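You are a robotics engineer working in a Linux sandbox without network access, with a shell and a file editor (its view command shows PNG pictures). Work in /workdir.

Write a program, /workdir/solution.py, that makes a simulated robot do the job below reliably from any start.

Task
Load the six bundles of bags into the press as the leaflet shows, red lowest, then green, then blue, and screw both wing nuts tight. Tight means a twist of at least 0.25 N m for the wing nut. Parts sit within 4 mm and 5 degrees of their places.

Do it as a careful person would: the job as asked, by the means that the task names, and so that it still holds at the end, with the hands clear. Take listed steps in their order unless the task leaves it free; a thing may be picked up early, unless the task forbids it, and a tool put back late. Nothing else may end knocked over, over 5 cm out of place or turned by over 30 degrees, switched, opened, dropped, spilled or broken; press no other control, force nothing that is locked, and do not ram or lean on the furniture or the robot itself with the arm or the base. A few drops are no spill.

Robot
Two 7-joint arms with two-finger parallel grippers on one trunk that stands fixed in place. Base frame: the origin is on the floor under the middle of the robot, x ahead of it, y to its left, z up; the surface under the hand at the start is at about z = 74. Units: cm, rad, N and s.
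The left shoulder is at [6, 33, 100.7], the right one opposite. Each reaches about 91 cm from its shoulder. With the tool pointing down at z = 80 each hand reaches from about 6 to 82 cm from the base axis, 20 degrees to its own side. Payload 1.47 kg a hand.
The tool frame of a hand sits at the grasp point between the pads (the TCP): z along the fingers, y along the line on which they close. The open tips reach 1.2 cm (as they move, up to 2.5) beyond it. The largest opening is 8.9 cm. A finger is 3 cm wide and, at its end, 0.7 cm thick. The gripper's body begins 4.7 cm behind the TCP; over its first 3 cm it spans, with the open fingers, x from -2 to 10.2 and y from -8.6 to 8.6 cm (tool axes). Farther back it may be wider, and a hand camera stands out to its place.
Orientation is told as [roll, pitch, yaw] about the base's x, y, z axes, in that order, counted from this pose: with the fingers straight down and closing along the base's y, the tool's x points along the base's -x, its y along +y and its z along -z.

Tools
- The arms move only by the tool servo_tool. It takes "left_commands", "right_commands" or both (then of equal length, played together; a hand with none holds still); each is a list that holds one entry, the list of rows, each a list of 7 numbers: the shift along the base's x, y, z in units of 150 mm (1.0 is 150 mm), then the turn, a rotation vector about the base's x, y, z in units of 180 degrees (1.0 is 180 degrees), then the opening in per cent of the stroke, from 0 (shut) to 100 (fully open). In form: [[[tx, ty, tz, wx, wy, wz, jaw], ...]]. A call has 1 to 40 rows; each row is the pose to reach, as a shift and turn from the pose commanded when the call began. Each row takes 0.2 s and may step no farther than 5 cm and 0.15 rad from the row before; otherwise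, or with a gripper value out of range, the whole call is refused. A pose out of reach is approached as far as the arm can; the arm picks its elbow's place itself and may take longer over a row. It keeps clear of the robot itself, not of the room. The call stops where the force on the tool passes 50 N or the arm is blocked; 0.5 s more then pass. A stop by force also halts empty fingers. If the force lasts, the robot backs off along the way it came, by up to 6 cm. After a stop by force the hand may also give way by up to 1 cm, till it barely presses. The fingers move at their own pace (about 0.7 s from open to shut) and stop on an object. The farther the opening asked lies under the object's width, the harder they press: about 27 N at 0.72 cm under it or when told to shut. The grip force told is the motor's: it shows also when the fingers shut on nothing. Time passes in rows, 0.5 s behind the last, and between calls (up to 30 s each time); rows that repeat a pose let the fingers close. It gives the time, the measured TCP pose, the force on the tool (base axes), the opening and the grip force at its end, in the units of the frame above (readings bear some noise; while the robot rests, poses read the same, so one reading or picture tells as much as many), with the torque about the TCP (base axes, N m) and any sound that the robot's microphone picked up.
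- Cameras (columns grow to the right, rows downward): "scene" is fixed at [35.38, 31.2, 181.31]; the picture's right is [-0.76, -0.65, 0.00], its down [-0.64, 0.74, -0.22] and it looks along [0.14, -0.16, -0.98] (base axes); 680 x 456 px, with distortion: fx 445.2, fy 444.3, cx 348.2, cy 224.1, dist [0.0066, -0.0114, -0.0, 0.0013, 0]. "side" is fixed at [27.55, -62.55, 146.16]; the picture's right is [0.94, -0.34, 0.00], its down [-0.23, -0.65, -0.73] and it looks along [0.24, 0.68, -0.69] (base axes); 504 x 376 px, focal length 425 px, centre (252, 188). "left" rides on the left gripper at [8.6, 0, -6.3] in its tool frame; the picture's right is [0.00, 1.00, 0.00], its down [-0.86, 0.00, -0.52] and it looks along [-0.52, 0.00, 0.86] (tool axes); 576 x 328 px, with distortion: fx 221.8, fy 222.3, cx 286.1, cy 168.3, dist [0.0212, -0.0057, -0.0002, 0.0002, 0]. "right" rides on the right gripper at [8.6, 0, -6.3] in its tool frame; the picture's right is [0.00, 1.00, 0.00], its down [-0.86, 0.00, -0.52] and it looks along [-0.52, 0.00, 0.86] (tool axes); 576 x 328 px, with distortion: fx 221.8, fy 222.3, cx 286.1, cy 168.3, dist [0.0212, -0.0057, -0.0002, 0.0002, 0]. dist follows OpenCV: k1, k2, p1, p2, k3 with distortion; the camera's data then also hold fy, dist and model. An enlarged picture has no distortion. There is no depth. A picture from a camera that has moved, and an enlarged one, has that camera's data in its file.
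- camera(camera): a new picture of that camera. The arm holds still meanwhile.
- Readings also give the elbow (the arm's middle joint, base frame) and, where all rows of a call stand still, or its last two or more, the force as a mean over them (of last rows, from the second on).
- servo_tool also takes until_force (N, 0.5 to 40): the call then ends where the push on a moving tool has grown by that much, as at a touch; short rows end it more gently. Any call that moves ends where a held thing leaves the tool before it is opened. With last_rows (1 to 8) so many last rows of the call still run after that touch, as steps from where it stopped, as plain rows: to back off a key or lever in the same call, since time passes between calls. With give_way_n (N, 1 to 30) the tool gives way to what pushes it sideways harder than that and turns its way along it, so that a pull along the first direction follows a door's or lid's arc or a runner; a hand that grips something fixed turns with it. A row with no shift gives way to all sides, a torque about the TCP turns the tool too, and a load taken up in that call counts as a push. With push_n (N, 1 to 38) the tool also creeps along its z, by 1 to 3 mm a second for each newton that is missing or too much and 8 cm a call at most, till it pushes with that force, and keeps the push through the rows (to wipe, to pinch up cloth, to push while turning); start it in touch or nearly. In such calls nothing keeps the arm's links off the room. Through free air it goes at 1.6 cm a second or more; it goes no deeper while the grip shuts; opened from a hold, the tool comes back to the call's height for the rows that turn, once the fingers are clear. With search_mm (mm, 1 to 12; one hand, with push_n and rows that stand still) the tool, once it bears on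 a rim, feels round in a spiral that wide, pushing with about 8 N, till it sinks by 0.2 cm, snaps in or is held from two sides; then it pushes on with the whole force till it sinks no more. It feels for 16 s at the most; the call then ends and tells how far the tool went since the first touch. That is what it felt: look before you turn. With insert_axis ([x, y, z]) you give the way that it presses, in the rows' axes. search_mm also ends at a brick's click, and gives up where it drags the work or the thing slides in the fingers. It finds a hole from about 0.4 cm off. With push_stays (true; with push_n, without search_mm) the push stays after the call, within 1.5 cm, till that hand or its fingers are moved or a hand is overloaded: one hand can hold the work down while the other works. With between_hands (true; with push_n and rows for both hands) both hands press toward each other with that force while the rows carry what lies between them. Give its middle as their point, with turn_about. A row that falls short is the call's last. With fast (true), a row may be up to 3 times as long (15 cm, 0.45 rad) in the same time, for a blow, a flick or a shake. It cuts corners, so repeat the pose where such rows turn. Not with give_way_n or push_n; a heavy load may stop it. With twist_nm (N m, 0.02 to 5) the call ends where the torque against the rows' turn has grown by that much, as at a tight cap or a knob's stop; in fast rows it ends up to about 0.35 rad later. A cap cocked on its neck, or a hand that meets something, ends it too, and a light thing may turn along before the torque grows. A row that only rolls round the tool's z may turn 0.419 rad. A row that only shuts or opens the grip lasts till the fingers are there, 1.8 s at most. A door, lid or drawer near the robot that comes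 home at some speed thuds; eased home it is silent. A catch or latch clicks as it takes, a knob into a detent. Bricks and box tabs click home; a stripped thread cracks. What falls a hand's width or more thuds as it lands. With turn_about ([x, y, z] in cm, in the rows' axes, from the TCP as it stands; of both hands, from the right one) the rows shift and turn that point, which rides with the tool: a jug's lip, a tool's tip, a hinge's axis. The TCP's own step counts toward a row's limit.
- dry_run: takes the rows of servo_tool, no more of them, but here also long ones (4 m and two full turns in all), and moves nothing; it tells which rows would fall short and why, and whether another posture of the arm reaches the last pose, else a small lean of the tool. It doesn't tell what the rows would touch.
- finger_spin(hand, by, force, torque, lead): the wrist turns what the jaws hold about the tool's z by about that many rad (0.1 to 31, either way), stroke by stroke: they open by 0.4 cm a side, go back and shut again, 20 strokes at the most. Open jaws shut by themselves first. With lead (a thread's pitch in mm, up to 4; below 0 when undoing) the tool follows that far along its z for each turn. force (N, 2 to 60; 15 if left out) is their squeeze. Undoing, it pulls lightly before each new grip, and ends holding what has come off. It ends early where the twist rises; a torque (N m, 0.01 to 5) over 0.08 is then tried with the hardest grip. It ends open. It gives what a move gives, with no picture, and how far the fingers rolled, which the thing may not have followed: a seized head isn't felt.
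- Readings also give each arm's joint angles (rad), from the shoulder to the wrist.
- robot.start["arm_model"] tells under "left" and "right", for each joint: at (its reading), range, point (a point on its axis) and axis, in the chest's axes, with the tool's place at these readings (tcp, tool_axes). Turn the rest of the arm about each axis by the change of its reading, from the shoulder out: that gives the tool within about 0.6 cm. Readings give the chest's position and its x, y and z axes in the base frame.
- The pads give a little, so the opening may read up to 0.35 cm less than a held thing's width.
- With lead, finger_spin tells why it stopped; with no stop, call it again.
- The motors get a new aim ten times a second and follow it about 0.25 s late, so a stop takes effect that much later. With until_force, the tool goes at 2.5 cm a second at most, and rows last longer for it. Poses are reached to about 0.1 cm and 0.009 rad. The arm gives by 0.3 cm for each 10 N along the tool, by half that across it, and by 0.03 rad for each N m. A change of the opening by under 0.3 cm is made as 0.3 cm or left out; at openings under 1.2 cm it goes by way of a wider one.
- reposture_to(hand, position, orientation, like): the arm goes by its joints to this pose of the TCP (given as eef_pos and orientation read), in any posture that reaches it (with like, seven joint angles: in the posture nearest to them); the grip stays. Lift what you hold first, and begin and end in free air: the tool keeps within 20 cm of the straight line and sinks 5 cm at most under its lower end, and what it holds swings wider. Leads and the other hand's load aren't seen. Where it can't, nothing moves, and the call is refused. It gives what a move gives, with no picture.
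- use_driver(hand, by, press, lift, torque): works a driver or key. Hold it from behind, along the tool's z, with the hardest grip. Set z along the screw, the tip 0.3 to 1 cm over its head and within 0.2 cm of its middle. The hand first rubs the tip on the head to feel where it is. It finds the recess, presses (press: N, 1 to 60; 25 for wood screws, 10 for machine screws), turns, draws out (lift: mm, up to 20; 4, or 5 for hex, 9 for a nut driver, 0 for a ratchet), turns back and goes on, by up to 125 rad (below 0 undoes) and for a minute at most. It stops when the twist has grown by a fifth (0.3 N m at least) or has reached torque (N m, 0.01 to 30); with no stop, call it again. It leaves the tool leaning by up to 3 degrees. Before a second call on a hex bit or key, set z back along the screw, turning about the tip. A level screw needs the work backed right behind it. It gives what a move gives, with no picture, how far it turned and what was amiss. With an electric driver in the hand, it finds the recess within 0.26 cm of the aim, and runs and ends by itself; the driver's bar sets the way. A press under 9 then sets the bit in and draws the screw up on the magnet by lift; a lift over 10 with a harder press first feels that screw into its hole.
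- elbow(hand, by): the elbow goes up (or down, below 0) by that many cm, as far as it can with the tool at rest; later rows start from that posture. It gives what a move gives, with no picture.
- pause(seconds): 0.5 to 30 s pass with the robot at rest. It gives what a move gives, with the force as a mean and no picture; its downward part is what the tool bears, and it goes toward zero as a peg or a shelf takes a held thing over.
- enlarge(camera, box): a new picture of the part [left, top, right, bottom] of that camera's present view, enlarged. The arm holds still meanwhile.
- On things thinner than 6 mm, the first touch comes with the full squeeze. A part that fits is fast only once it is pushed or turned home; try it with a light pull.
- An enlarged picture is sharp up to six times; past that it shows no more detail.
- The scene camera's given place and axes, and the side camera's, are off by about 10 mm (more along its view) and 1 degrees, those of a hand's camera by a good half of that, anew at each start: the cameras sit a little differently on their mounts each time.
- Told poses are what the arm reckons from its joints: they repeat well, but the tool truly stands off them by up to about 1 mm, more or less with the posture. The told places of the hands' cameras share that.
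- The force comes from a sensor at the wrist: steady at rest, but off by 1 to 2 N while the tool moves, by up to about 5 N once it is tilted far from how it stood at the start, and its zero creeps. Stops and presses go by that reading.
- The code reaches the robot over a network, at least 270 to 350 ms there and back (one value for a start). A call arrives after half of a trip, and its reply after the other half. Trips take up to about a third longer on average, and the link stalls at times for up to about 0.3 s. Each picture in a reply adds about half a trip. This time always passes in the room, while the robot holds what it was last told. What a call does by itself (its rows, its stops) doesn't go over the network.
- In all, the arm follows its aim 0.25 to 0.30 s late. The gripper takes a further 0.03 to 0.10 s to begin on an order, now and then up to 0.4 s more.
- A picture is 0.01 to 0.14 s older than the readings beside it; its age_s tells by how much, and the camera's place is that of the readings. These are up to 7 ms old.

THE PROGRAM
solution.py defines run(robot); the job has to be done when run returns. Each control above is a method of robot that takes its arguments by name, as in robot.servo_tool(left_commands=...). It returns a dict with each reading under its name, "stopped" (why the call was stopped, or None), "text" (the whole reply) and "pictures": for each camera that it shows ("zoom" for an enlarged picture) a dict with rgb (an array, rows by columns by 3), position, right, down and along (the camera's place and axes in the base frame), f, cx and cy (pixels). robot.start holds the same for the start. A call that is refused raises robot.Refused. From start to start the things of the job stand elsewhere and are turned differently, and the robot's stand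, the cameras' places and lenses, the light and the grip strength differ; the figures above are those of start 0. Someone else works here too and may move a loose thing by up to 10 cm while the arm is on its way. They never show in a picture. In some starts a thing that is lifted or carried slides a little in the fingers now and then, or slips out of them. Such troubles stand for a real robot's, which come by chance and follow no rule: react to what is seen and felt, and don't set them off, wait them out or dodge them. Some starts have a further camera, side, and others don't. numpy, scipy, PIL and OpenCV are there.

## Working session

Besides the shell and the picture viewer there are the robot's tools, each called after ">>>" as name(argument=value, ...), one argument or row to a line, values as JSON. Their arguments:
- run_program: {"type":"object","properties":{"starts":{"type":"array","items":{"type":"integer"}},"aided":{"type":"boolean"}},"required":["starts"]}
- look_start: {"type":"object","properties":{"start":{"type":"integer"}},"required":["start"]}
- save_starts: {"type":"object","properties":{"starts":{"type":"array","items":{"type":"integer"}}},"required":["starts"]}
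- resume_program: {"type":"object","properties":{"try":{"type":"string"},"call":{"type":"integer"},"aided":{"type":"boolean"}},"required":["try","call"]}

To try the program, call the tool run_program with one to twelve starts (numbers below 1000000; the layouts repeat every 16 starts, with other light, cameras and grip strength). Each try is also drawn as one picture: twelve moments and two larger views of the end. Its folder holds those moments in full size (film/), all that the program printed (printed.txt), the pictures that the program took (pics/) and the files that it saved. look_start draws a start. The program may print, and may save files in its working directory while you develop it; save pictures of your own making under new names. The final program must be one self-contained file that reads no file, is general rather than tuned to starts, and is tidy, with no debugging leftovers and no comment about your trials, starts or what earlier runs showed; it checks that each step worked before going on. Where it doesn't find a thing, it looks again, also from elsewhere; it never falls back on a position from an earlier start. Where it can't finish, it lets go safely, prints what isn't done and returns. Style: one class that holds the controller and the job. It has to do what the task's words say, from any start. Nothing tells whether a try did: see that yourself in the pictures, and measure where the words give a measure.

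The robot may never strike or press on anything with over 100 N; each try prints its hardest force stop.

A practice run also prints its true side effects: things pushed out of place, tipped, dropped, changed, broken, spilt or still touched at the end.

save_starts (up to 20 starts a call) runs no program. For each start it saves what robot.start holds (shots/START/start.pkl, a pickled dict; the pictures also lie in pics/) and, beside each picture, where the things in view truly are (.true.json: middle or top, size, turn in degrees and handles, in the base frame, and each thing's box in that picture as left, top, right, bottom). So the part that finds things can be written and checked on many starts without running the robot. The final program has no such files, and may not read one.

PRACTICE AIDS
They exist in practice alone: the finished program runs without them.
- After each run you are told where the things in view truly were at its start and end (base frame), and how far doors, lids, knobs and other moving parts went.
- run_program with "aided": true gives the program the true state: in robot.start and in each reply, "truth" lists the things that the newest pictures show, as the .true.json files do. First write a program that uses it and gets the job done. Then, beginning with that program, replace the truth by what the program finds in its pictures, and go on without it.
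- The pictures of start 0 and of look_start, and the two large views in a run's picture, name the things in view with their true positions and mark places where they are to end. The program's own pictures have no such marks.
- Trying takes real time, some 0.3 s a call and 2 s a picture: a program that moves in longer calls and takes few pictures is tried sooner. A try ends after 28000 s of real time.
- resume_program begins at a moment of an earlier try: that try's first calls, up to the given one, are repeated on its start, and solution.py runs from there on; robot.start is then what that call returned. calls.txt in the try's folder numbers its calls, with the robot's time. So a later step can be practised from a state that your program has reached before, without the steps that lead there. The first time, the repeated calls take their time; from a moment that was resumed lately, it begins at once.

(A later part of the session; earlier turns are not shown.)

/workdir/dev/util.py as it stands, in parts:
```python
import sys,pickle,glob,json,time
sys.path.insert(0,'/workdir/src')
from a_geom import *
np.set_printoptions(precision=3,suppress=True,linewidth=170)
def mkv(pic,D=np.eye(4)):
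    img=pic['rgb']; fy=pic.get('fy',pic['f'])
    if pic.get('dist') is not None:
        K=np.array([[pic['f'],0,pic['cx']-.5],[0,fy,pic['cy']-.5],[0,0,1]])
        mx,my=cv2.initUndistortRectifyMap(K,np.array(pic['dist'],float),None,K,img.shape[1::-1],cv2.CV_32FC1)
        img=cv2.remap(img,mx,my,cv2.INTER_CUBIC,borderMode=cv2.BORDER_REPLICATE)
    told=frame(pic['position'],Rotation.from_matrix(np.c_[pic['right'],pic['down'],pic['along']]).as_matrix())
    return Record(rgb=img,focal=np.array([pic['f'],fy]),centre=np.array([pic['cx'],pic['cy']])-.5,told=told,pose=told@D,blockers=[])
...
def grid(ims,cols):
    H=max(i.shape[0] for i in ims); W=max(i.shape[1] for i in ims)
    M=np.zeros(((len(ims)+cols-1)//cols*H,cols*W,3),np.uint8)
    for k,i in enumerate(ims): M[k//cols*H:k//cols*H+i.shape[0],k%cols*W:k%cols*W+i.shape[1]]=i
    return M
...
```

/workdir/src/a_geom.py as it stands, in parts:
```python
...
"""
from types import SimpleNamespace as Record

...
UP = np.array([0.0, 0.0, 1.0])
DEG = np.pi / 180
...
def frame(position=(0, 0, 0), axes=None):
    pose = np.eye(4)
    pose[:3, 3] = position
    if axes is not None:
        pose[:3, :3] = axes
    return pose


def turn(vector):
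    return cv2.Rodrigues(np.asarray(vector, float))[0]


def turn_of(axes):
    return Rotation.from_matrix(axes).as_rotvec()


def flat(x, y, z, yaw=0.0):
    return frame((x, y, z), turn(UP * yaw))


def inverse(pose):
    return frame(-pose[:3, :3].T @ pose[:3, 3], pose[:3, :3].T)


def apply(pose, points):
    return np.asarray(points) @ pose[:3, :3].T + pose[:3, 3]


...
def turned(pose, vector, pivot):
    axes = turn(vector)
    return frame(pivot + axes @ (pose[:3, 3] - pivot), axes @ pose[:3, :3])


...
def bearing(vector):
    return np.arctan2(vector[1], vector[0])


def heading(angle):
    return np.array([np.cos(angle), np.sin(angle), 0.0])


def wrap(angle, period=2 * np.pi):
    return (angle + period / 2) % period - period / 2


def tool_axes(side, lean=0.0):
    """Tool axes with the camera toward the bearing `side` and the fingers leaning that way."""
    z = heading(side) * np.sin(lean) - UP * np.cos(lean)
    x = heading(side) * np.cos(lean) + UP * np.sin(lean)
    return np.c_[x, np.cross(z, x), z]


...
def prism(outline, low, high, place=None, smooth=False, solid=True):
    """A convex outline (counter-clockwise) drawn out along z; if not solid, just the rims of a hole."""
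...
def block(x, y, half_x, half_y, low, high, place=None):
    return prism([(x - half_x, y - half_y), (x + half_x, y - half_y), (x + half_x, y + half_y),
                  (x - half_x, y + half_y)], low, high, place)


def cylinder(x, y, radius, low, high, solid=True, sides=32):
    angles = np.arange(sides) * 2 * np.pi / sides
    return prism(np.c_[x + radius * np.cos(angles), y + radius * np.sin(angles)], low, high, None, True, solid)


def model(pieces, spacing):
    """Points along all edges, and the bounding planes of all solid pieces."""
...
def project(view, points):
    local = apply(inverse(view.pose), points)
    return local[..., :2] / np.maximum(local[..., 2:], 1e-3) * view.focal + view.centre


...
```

```bash
cd /workdir && tail -25 runs/007_start2/printed.txt | cut -c1-170
```

```text
[ 63.322  27.487 104.337] dt 1.6 dq [-0.025  0.004  0.029 -0.001 -0.008  0.002  0.005] dp [ 0.028 -0.027  0.033] None time_s: 31.6
[54.494  2.477 87.469] dt 1.9 dq [-0.003 -0.001  0.005  0.003 -0.002 -0.003  0.004] dp [-0.034 -0.027 -0.039] None time_s: 33.5
[0. 0. 0.] read err [0.01 0.02 0.05] cam err [0.01 0.01 0.01] [-0.194  0.025 -0.11 ]
[0.03 0.   0.  ] read err [-0.02  0.02  0.05] cam err [-0.02  0.01  0.01] [-0.169  0.025 -0.067]
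[0.06 0.   0.  ] read err [ 0.05 -0.03  0.03] cam err [0.06 0.   0.01] [ 0.456 -0.058  0.051]
[0.09 0.   0.  ] read err [ 0.02 -0.03  0.04] cam err [0.03 0.   0.02] [ 0.38  -0.059  0.009]
[0.12 0.   0.  ] read err [-0.01 -0.03  0.04] cam err [-0.    0.    0.02] [ 0.38  -0.059  0.009]
[0.07 0.   0.  ] read err [ 0.04 -0.03  0.04] cam err [0.05 0.   0.02] [ 0.38  -0.059  0.009]
[0.02 0.   0.  ] read err [-0.01  0.01  0.05] cam err [-0.    0.    0.03] [ 0.341 -0.556  0.221]
[-0.08  0.    0.  ] read err [0.   0.05 0.03] cam err [-0.01  0.06  0.02] [ 0.475 -0.179  0.118]
[-0.08  0.05  0.  ] read err [ 0.   -0.    0.03] cam err [-0.01  0.01  0.02] [ 0.525 -0.11   0.118]
[-0.08  0.1   0.  ] read err [0.03 0.06 0.04] cam err [0.04 0.05 0.03] [ 0.331 -0.334  0.009]
[-0.08  0.2   0.  ] read err [0.07 0.02 0.02] cam err [0.06 0.03 0.02] [ 0.281 -0.334  0.009]
[-0.08  0.1   0.  ] read err [0.03 0.03 0.04] cam err [0.03 0.02 0.01] [ 0.279 -0.058  0.415]
[-0.08  0.    0.  ] read err [0.   0.02 0.06] cam err [-0.01  0.04  0.03] [ 0.287 -0.016 -0.016]
[-0.08  0.    2.  ] read err [-0.01  0.07  0.04] cam err [0.03 0.06 0.07] [-0.017 -0.111  0.119]
[-0.08  0.    0.  ] read err [0.07 0.01 0.01] cam err [ 0.05  0.01 -0.02] [0.583 0.165 0.329]
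[1.92 0.   0.  ] read err [0.06 0.01 0.09] cam err [0.06 0.02 0.04] [-0.076  0.248 -0.093]
[-0.08  0.    0.  ] read err [0.05 0.06 0.  ] cam err [-0.01  0.02  0.  ] [ 0.408 -0.667  0.102]
[-0.08  2.    0.  ] read err [0.03 0.03 0.12] cam err [0.03 0.   0.06] [ 0.245 -0.239  0.111]
[-0.08  0.    0.  ] read err [0.06 0.07 0.02] cam err [ 0.05 -0.01  0.03] [ 0.482 -0.058  0.144]
[-0.08  0.    0.  ] read err [0.03 0.03 0.04] cam err [0.05 0.02 0.03] [ 0.439 -0.058  0.22 ]
[-0.08  0.   -0.5 ] read err [0.02 0.03 0.01] cam err [0.05 0.01 0.02] [ 0.439 -0.11   0.22 ]
[-0.08  0.   -1.  ] read err [0.07 0.02 0.01] cam err [0.06 0.01 0.04] [ 0.441 -0.127  0.356]
left hand would fall short: row 1 (row 1: the arm is stretched; short by 28.6 cm and 0.0 rad; no clear posture reaches the last pose from here)
```

```bash
cd /workdir && cat > src/b_parts.py <<'E'


# ---------------------------------------------------------------- the parts and the gripper

ROD = 8.8               # from the middle of the bed to each rod
ROD_TOP = 18.2
NOSE = 0.21             # length of a rod's thin end
POCKET = 3.65           # from the middle of a tray to the middle of each bundle
WING = [(0.8, 0.25), (1.58, 0.42), (2.46, 1.42), (2.37, 2.14), (2.14, 2.42), (1.43, 2.33), (0.8, 1.2)]
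ALONG_Y = frame(axes=turn([np.pi / 2, 0, 0]))                   # outlines in x and z
ALONG_X = frame(axes=[[0, 0, 1], [1, 0, 0], [0, 1, 0]])         # outlines in y and z
OPEN = 8.88


def tray(floor):
    """The rib and the fences that hold two bundles."""
    pieces = [block(0, 0, 0.975, 5.18, floor, floor + 0.87)]
    for sign in (-1, 1):
        pieces += [block(sign * 6.43, 0, 0.14, 5.19, floor, floor + 0.35),
                   block(0, sign * 5.05, 6.29, 0.14, floor, floor + 0.35)]
    return pieces


def plate(half_width, height):
    return [block(0, 0, 10.5, half_width, 0, height)] + [cylinder(x, 0, 0.6, 0, height, False) for x in (-ROD, ROD)]


def ring(radius, bore, height):
    return [cylinder(0, 0, radius, 0, height, sides=48), cylinder(0, 0, bore, 0, height, False)]


def rods():
    return [cylinder(x, 0, radius, low, high, sides=16) for x in (-ROD, ROD)
            for radius, low, high in ((0.5, 2, 13.27), (0.5, 13.27, ROD_TOP - NOSE), (0.405, ROD_TOP - NOSE, ROD_TOP))]


def kind(pieces, spacing, colour, count, level):
    """`level` is the height at which the part bears the next one."""
    return Record(shape=model(pieces, spacing), colour=colour, count=count, level=level)


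BUNDLE = [block(0, 0, 2.48, 4.75, 0, 2.2), block(0, 0, 1.25, 4.755, 0, 2.205)]
KINDS = {
    "bed": kind([block(0, 0, 10.68, 5.71, 0.1, 2)] + tray(2) + rods(), 0.3, "slate", 1, 2.0),
    "board": kind(plate(5.3, 0.8) + tray(0.8), 0.3, "wood", 2, 0.8),
    "top board": kind(plate(5.3, 1.4) + [block(0, 0, 1.18, 4.48, 1.4, 2.29)], 0.3, "teal", 1, 2.3),
    "beam": kind(plate(1.5, 1.6), 0.25, "yellow", 1, 1.6),
    "red bundle": kind(BUNDLE, 0.2, "red", 2, 2.2),
    "green bundle": kind(BUNDLE, 0.2, "green", 2, 2.2),
    "blue bundle": kind(BUNDLE, 0.2, "blue", 2, 2.2),
    "strip": kind([block(0, 0, 12, 1.75, 0, 0.8)], 0.3, "wood", 1, 1.8),
    "buffer": kind(ring(1.3, 0.56, 1.8), 0.15, "black", 2, 1.8),
    "washer": kind(ring(1.5, 0.55, 0.3), 0.15, "white", 2, 0.3),
    "nut": kind(ring(0.95, 0.535, 1.2) + [prism(WING, -0.19, 0.19, flat(0, 0, 0, yaw) @ ALONG_Y) for yaw in (0, np.pi)],
                0.12, "yellow", 2, 1.2),
}


def tip(gap):
    """How far the fingertips reach beyond the tool's origin at this opening."""
    return np.sqrt(5.47 ** 2 - ((gap - 1.7) / 2) ** 2) - 2.93


@lru_cache
def gripper(gap):
    """The fingers and the body of a gripper at this opening, in the tool's frame."""
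    end, inner = tip(gap), gap / 2
    knuckle = np.interp(gap, (0, 2, 5.5, OPEN), (5.1, 6.05, 7.35, 8.55))
    height = np.interp(gap, (0, 2, 5.5, OPEN), (-3.9, -4.1, -5.15, -6.75))
    links = [(1, -8), (4.5, -9), (knuckle, height - 1.2), (knuckle, height), (inner + 1.4, end - 3.8), (inner, end - 4.2)]
    fingers, body = [], [prism([(-3.7, -15), (3.7, -15), (2.2, -4.7), (-2.2, -4.7)], -5, 5, ALONG_Y),
                         prism([(3.6, -13.2), (10.9, -8.8), (9.5, -6.4), (7.3, -7.8), (3.6, -11.8)], -1.3, 1.3, ALONG_Y),
                         block(-4.4, 0, 1.2, 1.6, -12.1, -8.1)]
    for side in (np.eye(4), flat(0, 0, 0, np.pi)):
        fingers += [block(0, inner + 0.35, 1.5, 0.35, end - 4.2, end, side),
                    block(0, inner + 1.05, 0.8, 0.35, end - 4.2, end - 0.8, side)]
        body.append(prism(links, -1.4, 1.4, side @ ALONG_X))
    return Record(fingers=model(fingers, 0.4), body=model(body, 0.8))
E
cat > src/c_arm.py <<'E'


# ---------------------------------------------------------------- arm kinematics, many postures at once

HAND_DOWN = np.diag([-1.0, 1.0, -1.0])
STRAIGHT_ELBOW = 0.4


def reading(reply, side):
    return frame(reply[f"{side}_eef_pos"], Rotation.from_euler("xyz", reply[f"{side}_orientation"]).as_matrix() @ HAND_DOWN)


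def joint_chain(start, side):
    told = start["arm_model"][side]
    chest = frame(start["chest position"], Rotation.from_matrix(np.transpose(start["chest axes"])).as_matrix())
    axes = np.array(told["axis"], float) @ chest[:3, :3].T
    axes /= np.linalg.norm(axes, axis=1)[:, None]
    tool = frame(told["tcp"], Rotation.from_matrix(np.transpose(told["tool_axes"])).as_matrix())
    return Record(axes=axes, cross=np.array([np.cross(np.eye(3), axis) for axis in axes]),
                  points=apply(chest, told["point"]), zero=np.array(told["at"], float),
                  limits=np.array(told["range"], float).T, tool=chest @ tool)


def forward(chain, angles):
    """The tool poses, and each joint's axis and a point on it."""
    change = (angles - chain.zero)[..., None, None]
    turns = np.eye(3) + np.sin(change) * chain.cross + (1 - np.cos(change)) * (chain.cross @ chain.cross)
    poses = np.tile(np.eye(4), (len(angles), 1, 1))
    axes, points = np.empty((2, len(angles), 7, 3))
    for joint, (axis, point) in enumerate(zip(chain.axes, chain.points)):
        axes[:, joint], points[:, joint] = poses[:, :3, :3] @ axis, poses[:, :3, :3] @ point + poses[:, :3, 3]
        poses[:, :3, :3] = poses[:, :3, :3] @ turns[:, joint]
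        poses[:, :3, 3] = points[:, joint] - poses[:, :3, :3] @ point
    return poses @ chain.tool, axes, points


def pursue(chain, angles, goals, steps, relax=0.0):
    """Move toward the goals by least joint motion, as the servo does. Gives the angles and who has arrived.

    With `relax`, the elbow also seeks its place on top and the forearm its middle.
    """
    for step in range(steps + 1):
        poses, axes, points = forward(chain, angles)
        miss = np.c_[(goals - poses)[:, :3, 3] / 100, turn_of(goals[:, :3, :3] @ poses[:, :3, :3].transpose(0, 2, 1))]
        if step == steps:
            return angles, np.abs(miss).max(1) < 0.002
        slopes = np.concatenate([np.cross(axes, poses[:, None, :3, 3] - points) / 100, axes], 2)
        pull = -relax * (step < steps - 3) * (angles * (0, 0, 1, 0, 0.3, 0, 0))[..., None]
        rows = slopes.transpose(0, 2, 1)
        change = pull + slopes @ np.linalg.solve(rows @ slopes + 1e-4 * np.eye(6), miss[..., None] - rows @ pull)
        angles = angles + change[..., 0] / np.maximum(1, np.abs(change).max(1) / 0.4)
        angles[:, 3] = np.maximum(angles[:, 3], STRAIGHT_ELBOW + 0.15)


def postures(chain, goals):
    """An elbow-up posture for each goal, and whether it reaches that."""
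    out = goals[:, :3, 3] - 25 * goals[:, :3, 2] - chain.points[0]
    angles = np.tile([0, 0.1, 0, 1.6, 0, 1.1, 0], (len(goals), 1))
    straight_ahead = forward(chain, angles[:1])[0][0, :3, 3] - chain.points[0]
    angles[:, 0] = wrap(bearing(out.T) - bearing(straight_ahead)) * np.sign(chain.axes[0, 2])
    poses = forward(chain, angles)[0]
    rest = Rotation.from_matrix(poses[:, :3, :3].transpose(0, 2, 1) @ goals[:, :3, :3]).as_quat()
    angles[:, 6] = wrap(2 * np.arctan2(rest[:, 2], rest[:, 3])) * roll_sense(chain)
    angles, arrived = pursue(chain, angles, goals, 24, 0.5)
    angles[:, 6] = wrap(angles[:, 6])
    return angles, arrived


def roll_sense(chain):
    """Whether the last joint turns the tool about its z (1) or the other way (-1)."""
    return np.sign(chain.axes[6] @ chain.tool[:3, 2])


def strain(chain, angles):
    """A cost for postures near a joint's end, a stretched elbow or a straight wrist; infinite if too near."""
    room = np.minimum(angles - chain.limits[0], chain.limits[1] - angles).min(-1)
    bend = angles[..., 3] - STRAIGHT_ELBOW
    cost = (4 * np.maximum(0, 0.45 - room) + 4 * np.maximum(0, 0.7 - bend)
            + 4 * np.maximum(0, 0.35 - np.abs(angles[..., 5])) + 0.5 * angles[..., 2] ** 2 + 0.2 * angles[..., 4] ** 2)
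    return np.where((room > 0.12) & (bend > 0.28), cost, np.inf)


def arm_balls(chain, angles):
    """Balls that cover the arm from the upper arm to the flange: their centres, and their radii."""
    poses, axes, points = forward(chain, angles)
    flange, wrist, elbow = poses[:, :3, 3] - 15 * poses[:, :3, 2], points[:, 4], points[:, 3]
    forearm = wrist + axes[:, 4] * ((elbow - wrist) * axes[:, 4]).sum(1)[:, None]
    line = [points[:, 2], elbow] + [forearm + (wrist - forearm) * share for share in (0, 0.25, 0.5, 0.75, 1)]
    line += [flange - 10 * poses[:, :3, 2], flange - 4 * poses[:, :3, 2]]
    return np.stack(line, 1), np.array([7.5, 7.5, 6, 6, 6, 7, 7.5, 5.5, 4.5])
E
sed -i 's/^from types import SimpleNamespace as Record/from functools import lru_cache\nfrom types import SimpleNamespace as Record/' src/a_geom.py
cat > dev/build.sh <<'E'
#!/bin/bash
# build.sh [extra dev files...]: concatenates src/*.py (+ extras) into solution.py and /tmp/lib/sol.py
cd /workdir; mkdir -p /tmp/lib; cat src/*.py > /tmp/lib/sol.py; cat src/*.py "$@" > solution.py; python -m py_compile solution.py && rm -rf __pycache__ && wc -l solution.py
E
chmod +x dev/build.sh
cat > dev/g1.py <<'E'

import pickle,json
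def run(robot):
    S=robot.start; ch={s:joint_chain(S,s) for s in('left','right')}; log=[]; truth=list(S.get('truth') or [])
    def go(s,T):
        q,ok=postures(ch[s],T[None]); 
        if not ok[0] or not np.isfinite(strain(ch[s],q)[0]): print('unreach',s,T[:3,3],q); return False
        try: r=robot.reposture_to(hand=s,position=T[:3,3].tolist(),orientation=Rotation.from_matrix(T[:3,:3]@HAND_DOWN).as_euler('xyz').tolist(),like=q[0].tolist())
        except robot.Refused as e: print('refused',e); return False
        if r['stopped'] or abs(np.array(r[s+'_joint angles'])-q[0]).max()>.25: print(s,r['stopped'],q,r[s+'_joint angles'])
        return True
    def shot(s,name):
        r=robot.camera(camera=s); log.append((name,s,r['pictures'][s],{k:v for k,v in r.items() if k not in('pictures','text')})); truth.extend(r.get('truth') or [])
    def park(s):
        sh=ch[s].points[0]; go(s,frame((27,sh[1]*1.1,110),tool_axes(0)))
    park('right'); park('left'); shot('scene','scene')
    for s,spots in(('left',[(46,30,122),(78,38,113),(72,10,114)]),('right',[(46,-18,122),(78,-34,113),(72,-8,114)])):
        sh=ch[s].points[0]
        for k,c in enumerate(spots):
            R=tool_axes(bearing(np.array(c)-sh),31*DEG)
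            if go(s,frame(np.array(c)-R@[8.6,0,-6.3],R)): shot(s,f'survey{k}')
        bed=[t for t in truth if t['name']=='press bed'][-1]['centre']; out=np.array(bed)-sh; out[2]=0; d=np.linalg.norm(out); out/=d
        p=sh+out*min(d,64); p[2]=103
        for k,a in enumerate((-140,-50,50,140)):
            if go(s,frame(p,tool_axes(bearing(out)+a*DEG))): shot(s,f'calib{k}')
        park(s)
    pickle.dump(dict(log=log,truth=truth,start={k:v for k,v in S.items()}),open('data.pkl','wb'))
E
dev/build.sh dev/g1.py && cd dev && sed -i "s#sys.path.insert(0,'/workdir/src')#sys.path.insert(0,'/tmp/lib')#; s/from a_geom import/from sol import/" util.py && sed -i '/^import a_geom/d' dims.py && python - <<'E'
from util import *
S=pickle.load(open('../shots/0/start.pkl','rb'))
for s in('left','right'):
    ch=joint_chain(S,s); print(forward(ch,ch.zero[None])[0][0]-reading(S,s))
    rng=np.random.default_rng(0); sh=ch.points[0]
    G=np.array([frame(sh+heading(rng.uniform(-.7,.7))*rng.uniform(30,68)+UP*rng.uniform(-25,3),tool_axes(rng.uniform(-3.14,3.14),rng.uniform(-.6,.9))) for _ in range(1000)])
    t=time.time(); q,ok=postures(ch,G); print(time.time()-t,ok.mean(),np.isfinite(strain(ch,q))[ok].mean(),np.abs(q[ok]).max(0),q[ok].min(0))
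E
```

```text
466 solution.py
[[ 0.     0.     0.     0.015]
 [ 0.    -0.    -0.    -0.018]
 [-0.    -0.     0.     0.02 ]
 [ 0.     0.     0.     0.   ]]
0.07624316215515137 0.942 0.921443736730361 [1.579 1.4   1.505 3.24  2.117 2.243 3.139] [-1.309 -1.155 -1.505  0.564 -2.117 -0.783 -3.138]
[[ 0.     0.    -0.    -0.012]
 [ 0.    -0.    -0.001 -0.008]
 [ 0.    -0.001  0.     0.02 ]
 [ 0.     0.     0.     0.   ]]
0.07399415969848633 0.942 0.921443736730361 [1.58  1.398 1.506 3.24  2.117 2.243 3.139] [-1.58  -1.155 -1.22   0.568 -1.911 -0.784 -3.139]
```

>>> run_program(
  starts=[16,17,18,19],
  aided=true,
)

```text
start 16: the program ran to its end; ended at 63 s after 33 calls; force stops 0; side effects: none; picture: runs/008_start16/film.png
truly, at the start (base frame, cm): press bed middle [63.4, 10.9, 83.1], turned -85.0 degrees; red banded bundle middle [62.8, 47.6, 75.1], turned 90.0 degrees; red banded bundle middle [59.4, -16.8, 75.1], turned 83.0 degrees; press board middle [43.3, 35.3, 74.8], turned 105.0 degrees; green banded bundle middle [60.2, -7.4, 75.1], turned -109.0 degrees; green banded bundle middle [59.5, 36.5, 75.1], turned -46.0 degrees; press board middle [36.0, -20.0, 74.8], turned 129.0 degrees; blue banded bundle middle [63.6, 26.4, 75.1], turned -93.0 degrees; blue banded bundle middle [67.3, -26.2, 75.1], turned 0.0 degrees; top board middle [40.8, 10.2, 75.1], turned -126.0 degrees; press beam middle [74.3, 35.8, 74.8], turned -92.0 degrees; rubber buffer middle [73.9, 17.6, 74.9], turned 142.0 degrees; rubber buffer middle [73.7, 8.2, 74.9], turned 12.0 degrees; washer middle [74.6, -6.3, 75.9], turned -90.0 degrees; washer middle [74.6, -12.3, 75.9], turned -90.0 degrees; wing nut middle [84.9, -7.7, 74.9], turned 64.0 degrees
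truly, at the end (base frame, cm): press bed middle [63.4, 10.9, 83.1], turned -85.0 degrees; red banded bundle middle [62.8, 47.6, 75.1], turned 90.0 degrees; red banded bundle middle [59.4, -16.8, 75.1], turned 83.0 degrees; press board middle [43.3, 35.3, 74.8], turned 105.0 degrees; green banded bundle middle [60.2, -7.4, 75.1], turned -109.0 degrees; green banded bundle middle [59.5, 36.5, 75.1], turned -46.0 degrees; press board middle [36.0, -20.0, 74.8], turned 129.0 degrees; blue banded bundle middle [63.6, 26.4, 75.1], turned -93.0 degrees; blue banded bundle middle [67.3, -26.2, 75.1], turned 0.0 degrees; top board middle [40.8, 10.2, 75.1], turned -126.0 degrees; press beam middle [74.3, 35.8, 74.8], turned -92.0 degrees; rubber buffer middle [73.9, 17.6, 74.9], turned 142.0 degrees; rubber buffer middle [73.7, 8.2, 74.9], turned 12.0 degrees; washer middle [74.6, -6.3, 75.9], turned -90.0 degrees; washer middle [74.6, -12.3, 75.9], turned -90.0 degrees; wing nut middle [84.9, -7.7, 74.9], turned 64.0 degrees

start 17: the program ran to its end; ended at 61 s after 33 calls; force stops 0; side effects: none; picture: runs/008_start17/film.png
truly, at the start (base frame, cm): press bed middle [64.5, 4.2, 83.1], turned -90.0 degrees; red banded bundle middle [62.0, 36.4, 75.1], turned -85.0 degrees; red banded bundle middle [84.5, -28.6, 75.1], turned 66.0 degrees; press board middle [42.2, 35.5, 74.8], turned 129.0 degrees; green banded bundle middle [74.7, 8.0, 75.1], turned -178.0 degrees; green banded bundle middle [64.5, 26.4, 75.1], turned -8.0 degrees; press board middle [37.5, -16.9, 74.8], turned -48.0 degrees; blue banded bundle middle [63.2, 44.2, 75.1], turned 90.0 degrees; blue banded bundle middle [63.2, -34.2, 75.1], turned -96.0 degrees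; top board middle [42.7, 14.1, 75.1], turned 12.0 degrees; press beam middle [74.1, 28.3, 74.8], turned -89.0 degrees; rubber buffer middle [47.5, 0.2, 74.9], turned 123.0 degrees; rubber buffer middle [62.3, -21.2, 74.9], turned 19.0 degrees; washer middle [74.9, -10.3, 75.9], turned -91.0 degrees; washer middle [74.7, -16.3, 75.9], turned -91.0 degrees; wing nut middle [54.7, -10.6, 74.9], turned 112.0 degrees
truly, at the end (base frame, cm): press bed middle [64.5, 4.2, 83.1], turned -90.0 degrees; red banded bundle middle [62.0, 36.4, 75.1], turned -85.0 degrees; red banded bundle middle [84.5, -28.6, 75.1], turned 66.0 degrees; press board middle [42.2, 35.5, 74.8], turned 129.0 degrees; green banded bundle middle [74.7, 8.0, 75.1], turned -178.0 degrees; green banded bundle middle [64.5, 26.4, 75.1], turned -8.0 degrees; press board middle [37.5, -16.9, 74.8], turned -48.0 degrees; blue banded bundle middle [63.2, 44.2, 75.1], turned 90.0 degrees; blue banded bundle middle [63.2, -34.2, 75.1], turned -96.0 degrees; top board middle [42.7, 14.1, 75.1], turned 12.0 degrees; press beam middle [74.1, 28.3, 74.8], turned -89.0 degrees; rubber buffer middle [47.5, 0.2, 74.9], turned 123.0 degrees; rubber buffer middle [62.3, -21.2, 74.9], turned 19.0 degrees; washer middle [74.9, -10.3, 75.9], turned -91.0 degrees; washer middle [74.7, -16.3, 75.9], turned -91.0 degrees; wing nut middle [54.7, -10.6, 74.9], turned 112.0 degrees
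left stopped (left hand): the arm was blocked; the commanded pose is now the measured one [[-1.56507604e-01 -8.92529601e-01 -9.74757756e-06  2.35175751e+00
  -4.77478443e-05  1.68242913e+00 -1.56274678e-01]] [0.614, -0.302, -0.234, 2.169, -0.049, 1.267, -2.344]
left stopped (left hand): the arm was blocked (forearm on something outside); the commanded pose is now the measured one [[ 7.46661627e-02 -8.26818054e-01 -3.74271819e-05  2.47706030e+00
   8.14395049e-05  9.50362756e-01 -2.88900565e-04]] [0.478, -0.312, -0.117, 2.182, -0.014, 1.25, -2.255]

start 18: the program ran to its end; ended at 63 s after 33 calls; force stops 0; side effects: none; picture: runs/008_start18/film.png
truly, at the start (base frame, cm): press bed middle [63.9, 15.6, 83.1], turned -97.0 degrees; red banded bundle middle [65.4, 51.2, 75.1], turned -68.0 degrees; red banded bundle middle [88.3, -29.7, 75.1], turned -41.0 degrees; press board middle [41.9, 45.0, 74.8], turned 170.0 degrees; green banded bundle middle [59.5, -7.0, 75.1], turned -73.0 degrees; green banded bundle middle [62.5, 40.3, 75.1], turned 135.0 degrees; press board middle [41.7, -14.2, 74.8], turned 129.0 degrees; blue banded bundle middle [64.5, 31.2, 75.1], turned -90.0 degrees; blue banded bundle middle [62.8, -21.2, 75.1], turned -6.0 degrees; top board middle [45.5, 20.6, 75.1], turned -119.0 degrees; press beam middle [75.0, 39.8, 74.8], turned -85.0 degrees; rubber buffer middle [74.9, 22.1, 74.9], turned 128.0 degrees; rubber buffer middle [75.9, 7.3, 74.9], turned 25.0 degrees; washer middle [73.1, 0.0, 75.9], turned -87.0 degrees; washer middle [73.4, -6.0, 75.9], turned -87.0 degrees; wing nut middle [51.7, 2.5, 74.9], turned -51.0 degrees
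truly, at the end (base frame, cm): press bed middle [63.9, 15.6, 83.1], turned -97.0 degrees; red banded bundle middle [65.4, 51.2, 75.1], turned -68.0 degrees; red banded bundle middle [88.3, -29.7, 75.1], turned -41.0 degrees; press board middle [41.9, 45.0, 74.8], turned 170.0 degrees; green banded bundle middle [59.5, -7.0, 75.1], turned -73.0 degrees; green banded bundle middle [62.5, 40.3, 75.1], turned 135.0 degrees; press board middle [41.7, -14.2, 74.8], turned 129.0 degrees; blue banded bundle middle [64.5, 31.2, 75.1], turned -90.0 degrees; blue banded bundle middle [62.8, -21.2, 75.1], turned -6.0 degrees; top board middle [45.5, 20.6, 75.1], turned -119.0 degrees; press beam middle [75.0, 39.8, 74.8], turned -85.0 degrees; rubber buffer middle [74.9, 22.1, 74.9], turned 128.0 degrees; rubber buffer middle [75.9, 7.3, 74.9], turned 25.0 degrees; washer middle [73.1, 0.0, 75.9], turned -87.0 degrees; washer middle [73.4, -6.0, 75.9], turned -87.0 degrees; wing nut middle [51.7, 2.5, 74.9], turned -51.0 degrees

start 19: the program ran to its end; ended at 63 s after 33 calls; force stops 0; side effects: none; picture: runs/008_start19/film.png
truly, at the start (base frame, cm): press bed middle [64.1, 1.1, 83.1], turned -93.0 degrees; red banded bundle middle [63.5, 42.3, 75.1], turned -100.0 degrees; red banded bundle middle [83.8, -41.1, 75.1], turned -37.0 degrees; press board middle [45.0, 32.2, 74.8], turned 63.0 degrees; green banded bundle middle [56.1, -40.2, 75.1], turned 100.0 degrees; green banded bundle middle [63.0, 32.9, 75.1], turned -111.0 degrees; press board middle [36.7, -18.4, 74.8], turned -1.0 degrees; blue banded bundle middle [68.1, 22.5, 75.1], turned 64.0 degrees; blue banded bundle middle [60.1, -17.4, 75.1], turned -171.0 degrees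; top board middle [50.8, 4.2, 75.1], turned -90.0 degrees; press beam middle [82.2, 33.9, 74.8], turned 63.0 degrees; rubber buffer middle [59.7, 17.9, 74.9], turned -94.0 degrees; rubber buffer middle [37.2, 4.1, 74.9], turned 25.0 degrees; washer middle [74.6, -11.3, 75.9], turned -90.0 degrees; washer middle [74.6, -17.3, 75.9], turned -90.0 degrees; wing nut middle [58.5, -29.8, 74.9], turned 102.0 degrees
truly, at the end (base frame, cm): press bed middle [64.1, 1.1, 83.1], turned -93.0 degrees; red banded bundle middle [63.5, 42.3, 75.1], turned -100.0 degrees; red banded bundle middle [83.8, -41.1, 75.1], turned -37.0 degrees; press board middle [45.0, 32.2, 74.8], turned 63.0 degrees; green banded bundle middle [56.1, -40.2, 75.1], turned 100.0 degrees; green banded bundle middle [63.0, 32.9, 75.1], turned -111.0 degrees; press board middle [36.7, -18.4, 74.8], turned -1.0 degrees; blue banded bundle middle [68.1, 22.5, 75.1], turned 64.0 degrees; blue banded bundle middle [60.1, -17.4, 75.1], turned -171.0 degrees; top board middle [50.8, 4.2, 75.1], turned -90.0 degrees; press beam middle [82.2, 33.9, 74.8], turned 63.0 degrees; rubber buffer middle [59.7, 17.9, 74.9], turned -94.0 degrees; rubber buffer middle [37.2, 4.1, 74.9], turned 25.0 degrees; washer middle [74.6, -11.3, 75.9], turned -90.0 degrees; washer middle [74.6, -17.3, 75.9], turned -90.0 degrees; wing nut middle [58.5, -29.8, 74.9], turned 102.0 degrees
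```

View /workdir/runs/008_start17/film.png

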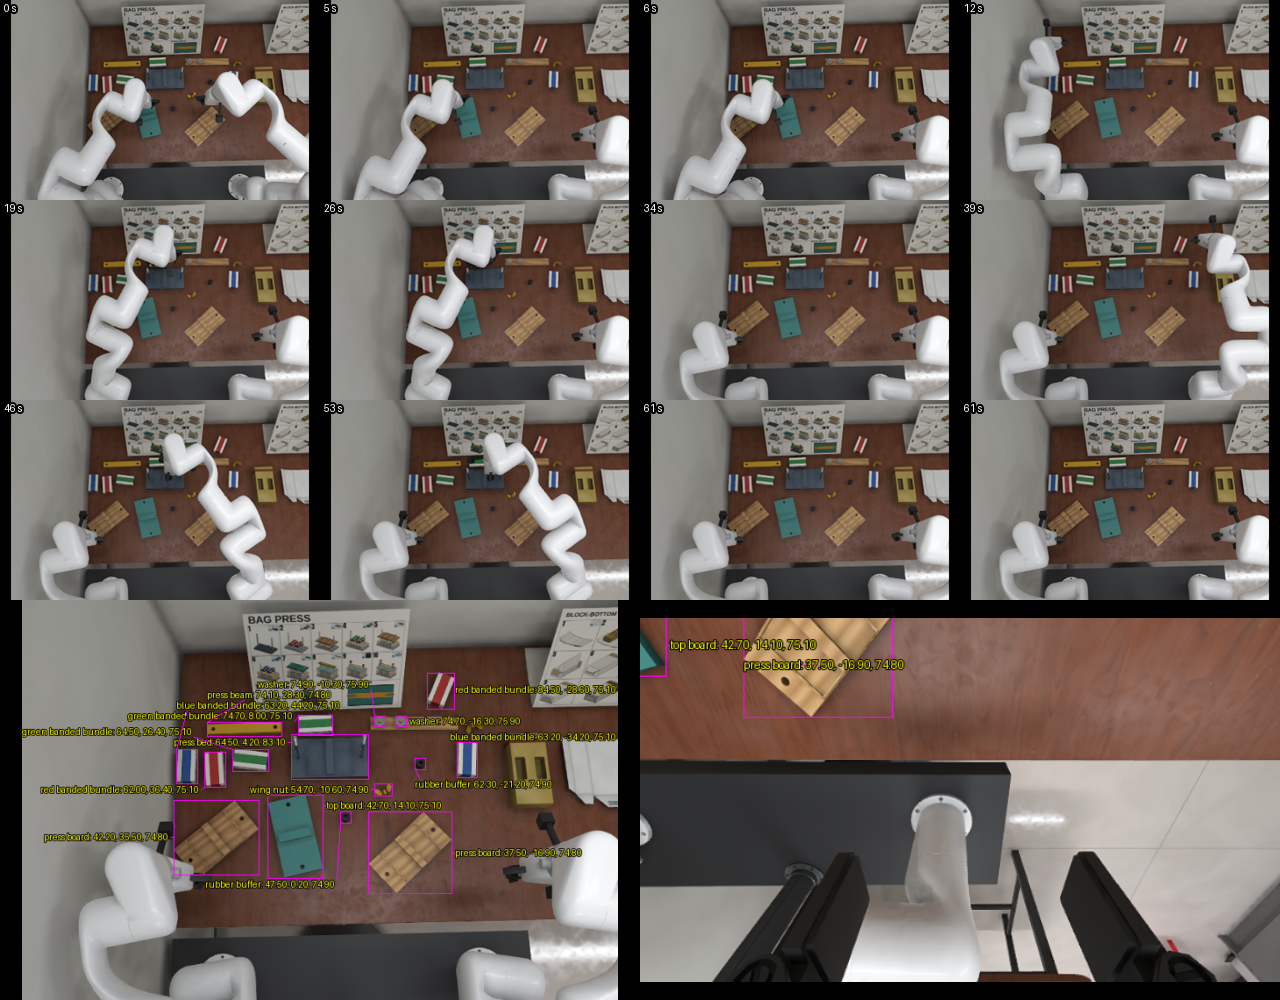

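```bash
cd /workdir && cut -c1-230 runs/008_start17/calls.txt | head -9; ls runs/008_start17 runs/008_start17/film; cat runs/008_start17/printed.txt
```

```text
1 3.5 s reposture_to
2 5.3 s reposture_to
3 5.7 s camera
4 8.2 s reposture_to
5 8.6 s camera
6 12.4 s reposture_to
7 12.8 s camera
8 14.4 s reposture_to
9 14.8 s camera
runs/008_start17:
calls.txt
data.pkl
film
film.png
pics
printed.txt
solution.py

runs/008_start17/film:
00_0s.png
01_5s.png
02_6s.png
03_12s.png
04_19s.png
05_26s.png
06_34s.png
07_39s.png
08_46s.png
09_53s.png
10_61s.png
11_61s.png
left stopped (left hand): the arm was blocked; the commanded pose is now the measured one [[-1.56507604e-01 -8.92529601e-01 -9.74757756e-06  2.35175751e+00
  -4.77478443e-05  1.68242913e+00 -1.56274678e-01]] [0.614, -0.302, -0.234, 2.169, -0.049, 1.267, -2.344]
left stopped (left hand): the arm was blocked (forearm on something outside); the commanded pose is now the measured one [[ 7.46661627e-02 -8.26818054e-01 -3.74271819e-05  2.47706030e+00
   8.14395049e-05  9.50362756e-01 -2.88900565e-04]] [0.478, -0.312, -0.117, 2.182, -0.014, 1.25, -2.255]
```

```bash
cd /workdir && ls -l --time-style=full-iso runs/008_start1*/{solution.py,data.pkl,film.png} | cut -c30-
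cd dev && cat > a1.py <<'E'
from util import *
def link_frames(ch,q):
    T=np.eye(4); out=[]
    for a,p,d in zip(ch.axes,ch.points,q-ch.zero):
        T=T@turned(np.eye(4),a*d,p); out.append(T)
    return out
ims=[]
for s,cam in[(1,'scene'),(7,'scene'),(10,'scene'),(14,'scene'),(0,'side'),(3,'side')]:
    S=pickle.load(open(f'../shots/{s}/start.pkl','rb')); v=mkv(S['pictures'][cam]); im=v.rgb[:,:,::-1].copy()
    for side in('left','right'):
        ch=joint_chain(S,side); q=np.array(S[side+'_joint angles']); c,r=arm_balls(ch,q[None])
        for p,rr in zip(c[0],np.broadcast_to(r,c[0].shape[:1])):
            z=apply(inverse(v.pose),p)[2]
            if z>10: cv2.circle(im,tuple(np.round(project(v,p)).astype(int).tolist()),int(rr*v.focal[0]/z),(0,0,255),1)
    ims.append(im)
cv2.imwrite('/tmp/a.png',grid(ims,2))
E
python a1.py
```

```text
8802 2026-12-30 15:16:39.206495648 +0000 runs/008_start16/data.pkl
2129 1970-01-01 00:00:00.000000000 +0000 runs/008_start16/film.png
2978 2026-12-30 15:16:02.658348666 +0000 runs/008_start16/solution.py
8808 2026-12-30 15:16:38.314495606 +0000 runs/008_start17/data.pkl
8430 1970-01-01 00:00:00.000000000 +0000 runs/008_start17/film.png
2978 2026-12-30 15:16:02.533447110 +0000 runs/008_start17/solution.py
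8795 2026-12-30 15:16:39.162495646 +0000 runs/008_start18/data.pkl
4849 1970-01-01 00:00:00.000000000 +0000 runs/008_start18/film.png
2978 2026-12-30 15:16:02.954068297 +0000 runs/008_start18/solution.py
8802 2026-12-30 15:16:40.110495692 +0000 runs/008_start19/data.pkl
2809 1970-01-01 00:00:00.000000000 +0000 runs/008_start19/film.png
2978 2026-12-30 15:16:02.091286811 +0000 runs/008_start19/solution.py
```

View /tmp/a.png

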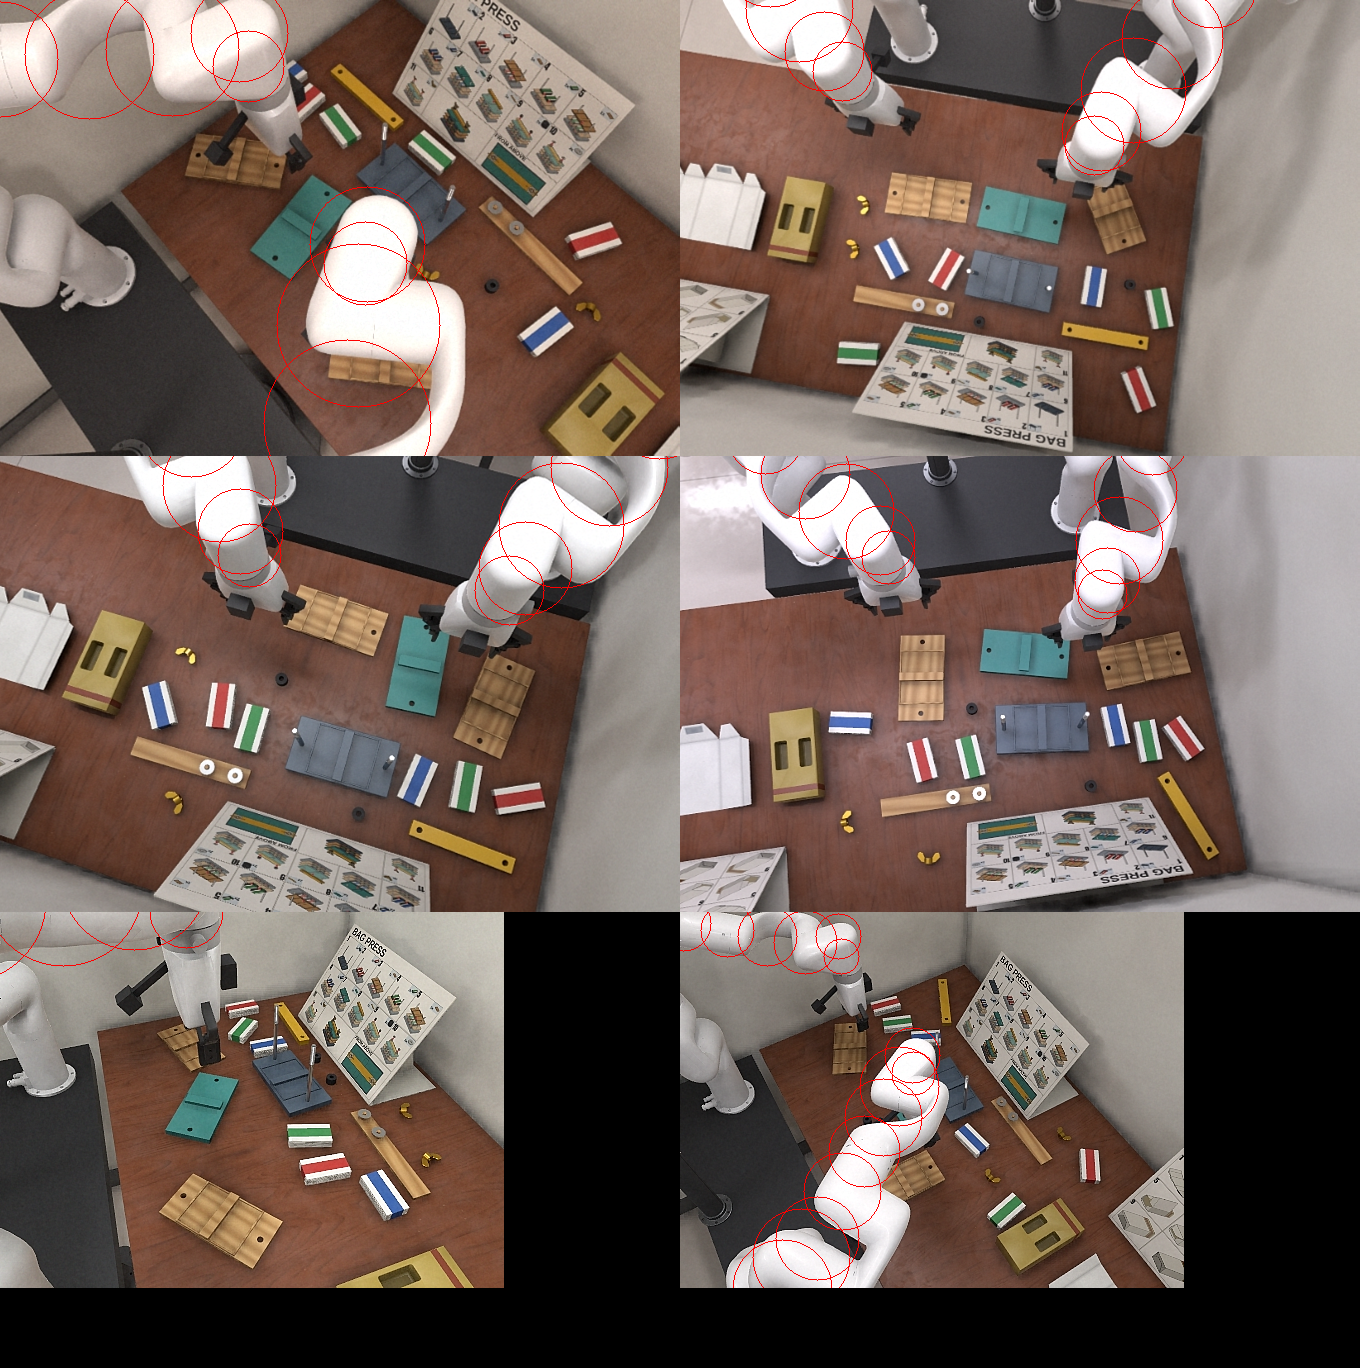

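```bash
cd /workdir && cat > dev/g2.py <<'E'

import pickle
def run(robot):
    S=robot.start; ch={s:joint_chain(S,s) for s in('left','right')}; log=[]
    def go(s,q):
        T=forward(ch[s],np.array([q]))[0][0]
        try: r=robot.reposture_to(hand=s,position=T[:3,3].tolist(),orientation=Rotation.from_matrix(T[:3,:3]@HAND_DOWN).as_euler('xyz').tolist(),like=list(map(float,q)))
        except robot.Refused as e: print('refused',e); return
        print(T[:3,3].round(),r['stopped'])
        for c in('scene','side'):
            r=robot.camera(camera=c); log.append((r['pictures'][c],r['right_joint angles']))
    go('left',[.1,-.6,.3,2.2,0,1.5,-1])
    for q in [[.3,.7,0,.9,0,1.2,0],[.3,.9,1.2,1.0,0,.5,0],[.6,1.0,-1.2,1.0,0,.5,0],[.3,.7,0,.9,1.5,.8,0],[.3,.7,0,.9,-1.5,.8,0],[.0,.9,.6,1.0,.7,.3,0],[.5,.9,-.6,1.0,-.7,.3,0],[-.2,1.1,1.6,1.2,-.8,.3,0],[.1,.6,0,1.1,0,.6,0]]: go('right',q)
    pickle.dump(dict(log=log,start=S),open('data.pkl','wb'))
E
dev/build.sh dev/g2.py
```

```text
453 solution.py
```

>>> run_program(
  starts=[14],
)

```text
start 14: the program crashed; ended at 4 s after 2 calls; force stops 0; side effects: none; picture: runs/009_start14/film.png
truly, at the start (base frame, cm): press bed middle [60.6, 15.9, 83.1], turned -96.0 degrees; red banded bundle middle [67.7, 48.4, 75.1], turned -65.0 degrees; red banded bundle middle [64.1, -12.5, 75.1], turned -82.0 degrees; press board middle [47.6, 42.9, 74.8], turned -86.0 degrees; green banded bundle middle [65.0, -1.4, 75.1], turned -84.0 degrees; green banded bundle middle [67.1, 40.0, 75.1], turned -90.0 degrees; press board middle [44.2, -10.6, 74.8], turned 173.0 degrees; blue banded bundle middle [62.4, 33.1, 75.1], turned -88.0 degrees; blue banded bundle middle [53.1, -28.0, 75.1], turned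 170.0 degrees; top board middle [42.0, 14.7, 75.1], turned -103.0 degrees; press beam middle [85.1, 45.9, 74.8], turned 21.0 degrees; rubber buffer middle [75.4, 25.1, 74.9], turned -17.0 degrees; rubber buffer middle [53.6, 0.3, 74.9], turned -142.0 degrees; washer middle [73.5, -0.5, 75.9], turned -90.0 degrees; washer middle [73.5, -6.5, 75.9], turned -90.0 degrees; wing nut middle [75.4, -30.7, 74.9], turned -177.0 degrees
truly, at the end (base frame, cm): press bed middle [60.6, 15.9, 83.1], turned -96.0 degrees; red banded bundle middle [67.7, 48.4, 75.1], turned -65.0 degrees; red banded bundle middle [64.1, -12.5, 75.1], turned -82.0 degrees; press board middle [47.6, 42.9, 74.8], turned -86.0 degrees; green banded bundle middle [65.0, -1.4, 75.1], turned -84.0 degrees; green banded bundle middle [67.1, 40.0, 75.1], turned -90.0 degrees; press board middle [44.2, -10.6, 74.8], turned 173.0 degrees; blue banded bundle middle [62.4, 33.1, 75.1], turned -88.0 degrees; blue banded bundle middle [53.1, -28.0, 75.1], turned 170.0 degrees; top board middle [42.0, 14.7, 75.1], turned -103.0 degrees; press beam middle [85.1, 45.9, 74.8], turned 21.0 degrees; rubber buffer middle [75.4, 25.1, 74.9], turned -17.0 degrees; rubber buffer middle [53.6, 0.3, 74.9], turned -142.0 degrees; washer middle [73.5, -0.5, 75.9], turned -90.0 degrees; washer middle [73.5, -6.5, 75.9], turned -90.0 degrees; wing nut middle [75.4, -30.7, 74.9], turned -177.0 degrees
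[ 35.  21. 109.] None
Traceback (most recent call last):
  File "solution.py", line 451, in run
    go('left',[.1,-.6,.3,2.2,0,1.5,-1])
    ~~^^^^^^^^^^^^^^^^^^^^^^^^^^^^^^^^^
  File "solution.py", line 450, in go
    r=robot.camera(camera=c); log.append((r['pictures'][c],r['right_joint angles']))
                                                           ~^^^^^^^^^^^^^^^^^^^^^^
KeyError: 'right_joint angles'
```

```bash
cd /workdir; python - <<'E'
import pickle
d=pickle.load(open('runs/008_start16/data.pkl','rb')); n,s,p,r=d['log'][1]; print(n,s,{k:(v if k!='truth' else '..') for k,v in r.items()},[k for k in p])
E
sed -i "s/        for c in('scene','side'):/        q=r['right_joint angles']\n        for c in('scene','side'):/; s/r\['pictures'\]\[c\],r\['right_joint angles'\]/r['pictures'][c],q/" dev/g2.py && dev/build.sh dev/g2.py
```

```text
survey0 left {'stopped': None, 'taken': '', 'truth': '..'} ['position', 'right', 'down', 'along', 'f', 'cx', 'cy', 'fy', 'dist', 'model', 'age_s', 'rgb']
454 solution.py
```

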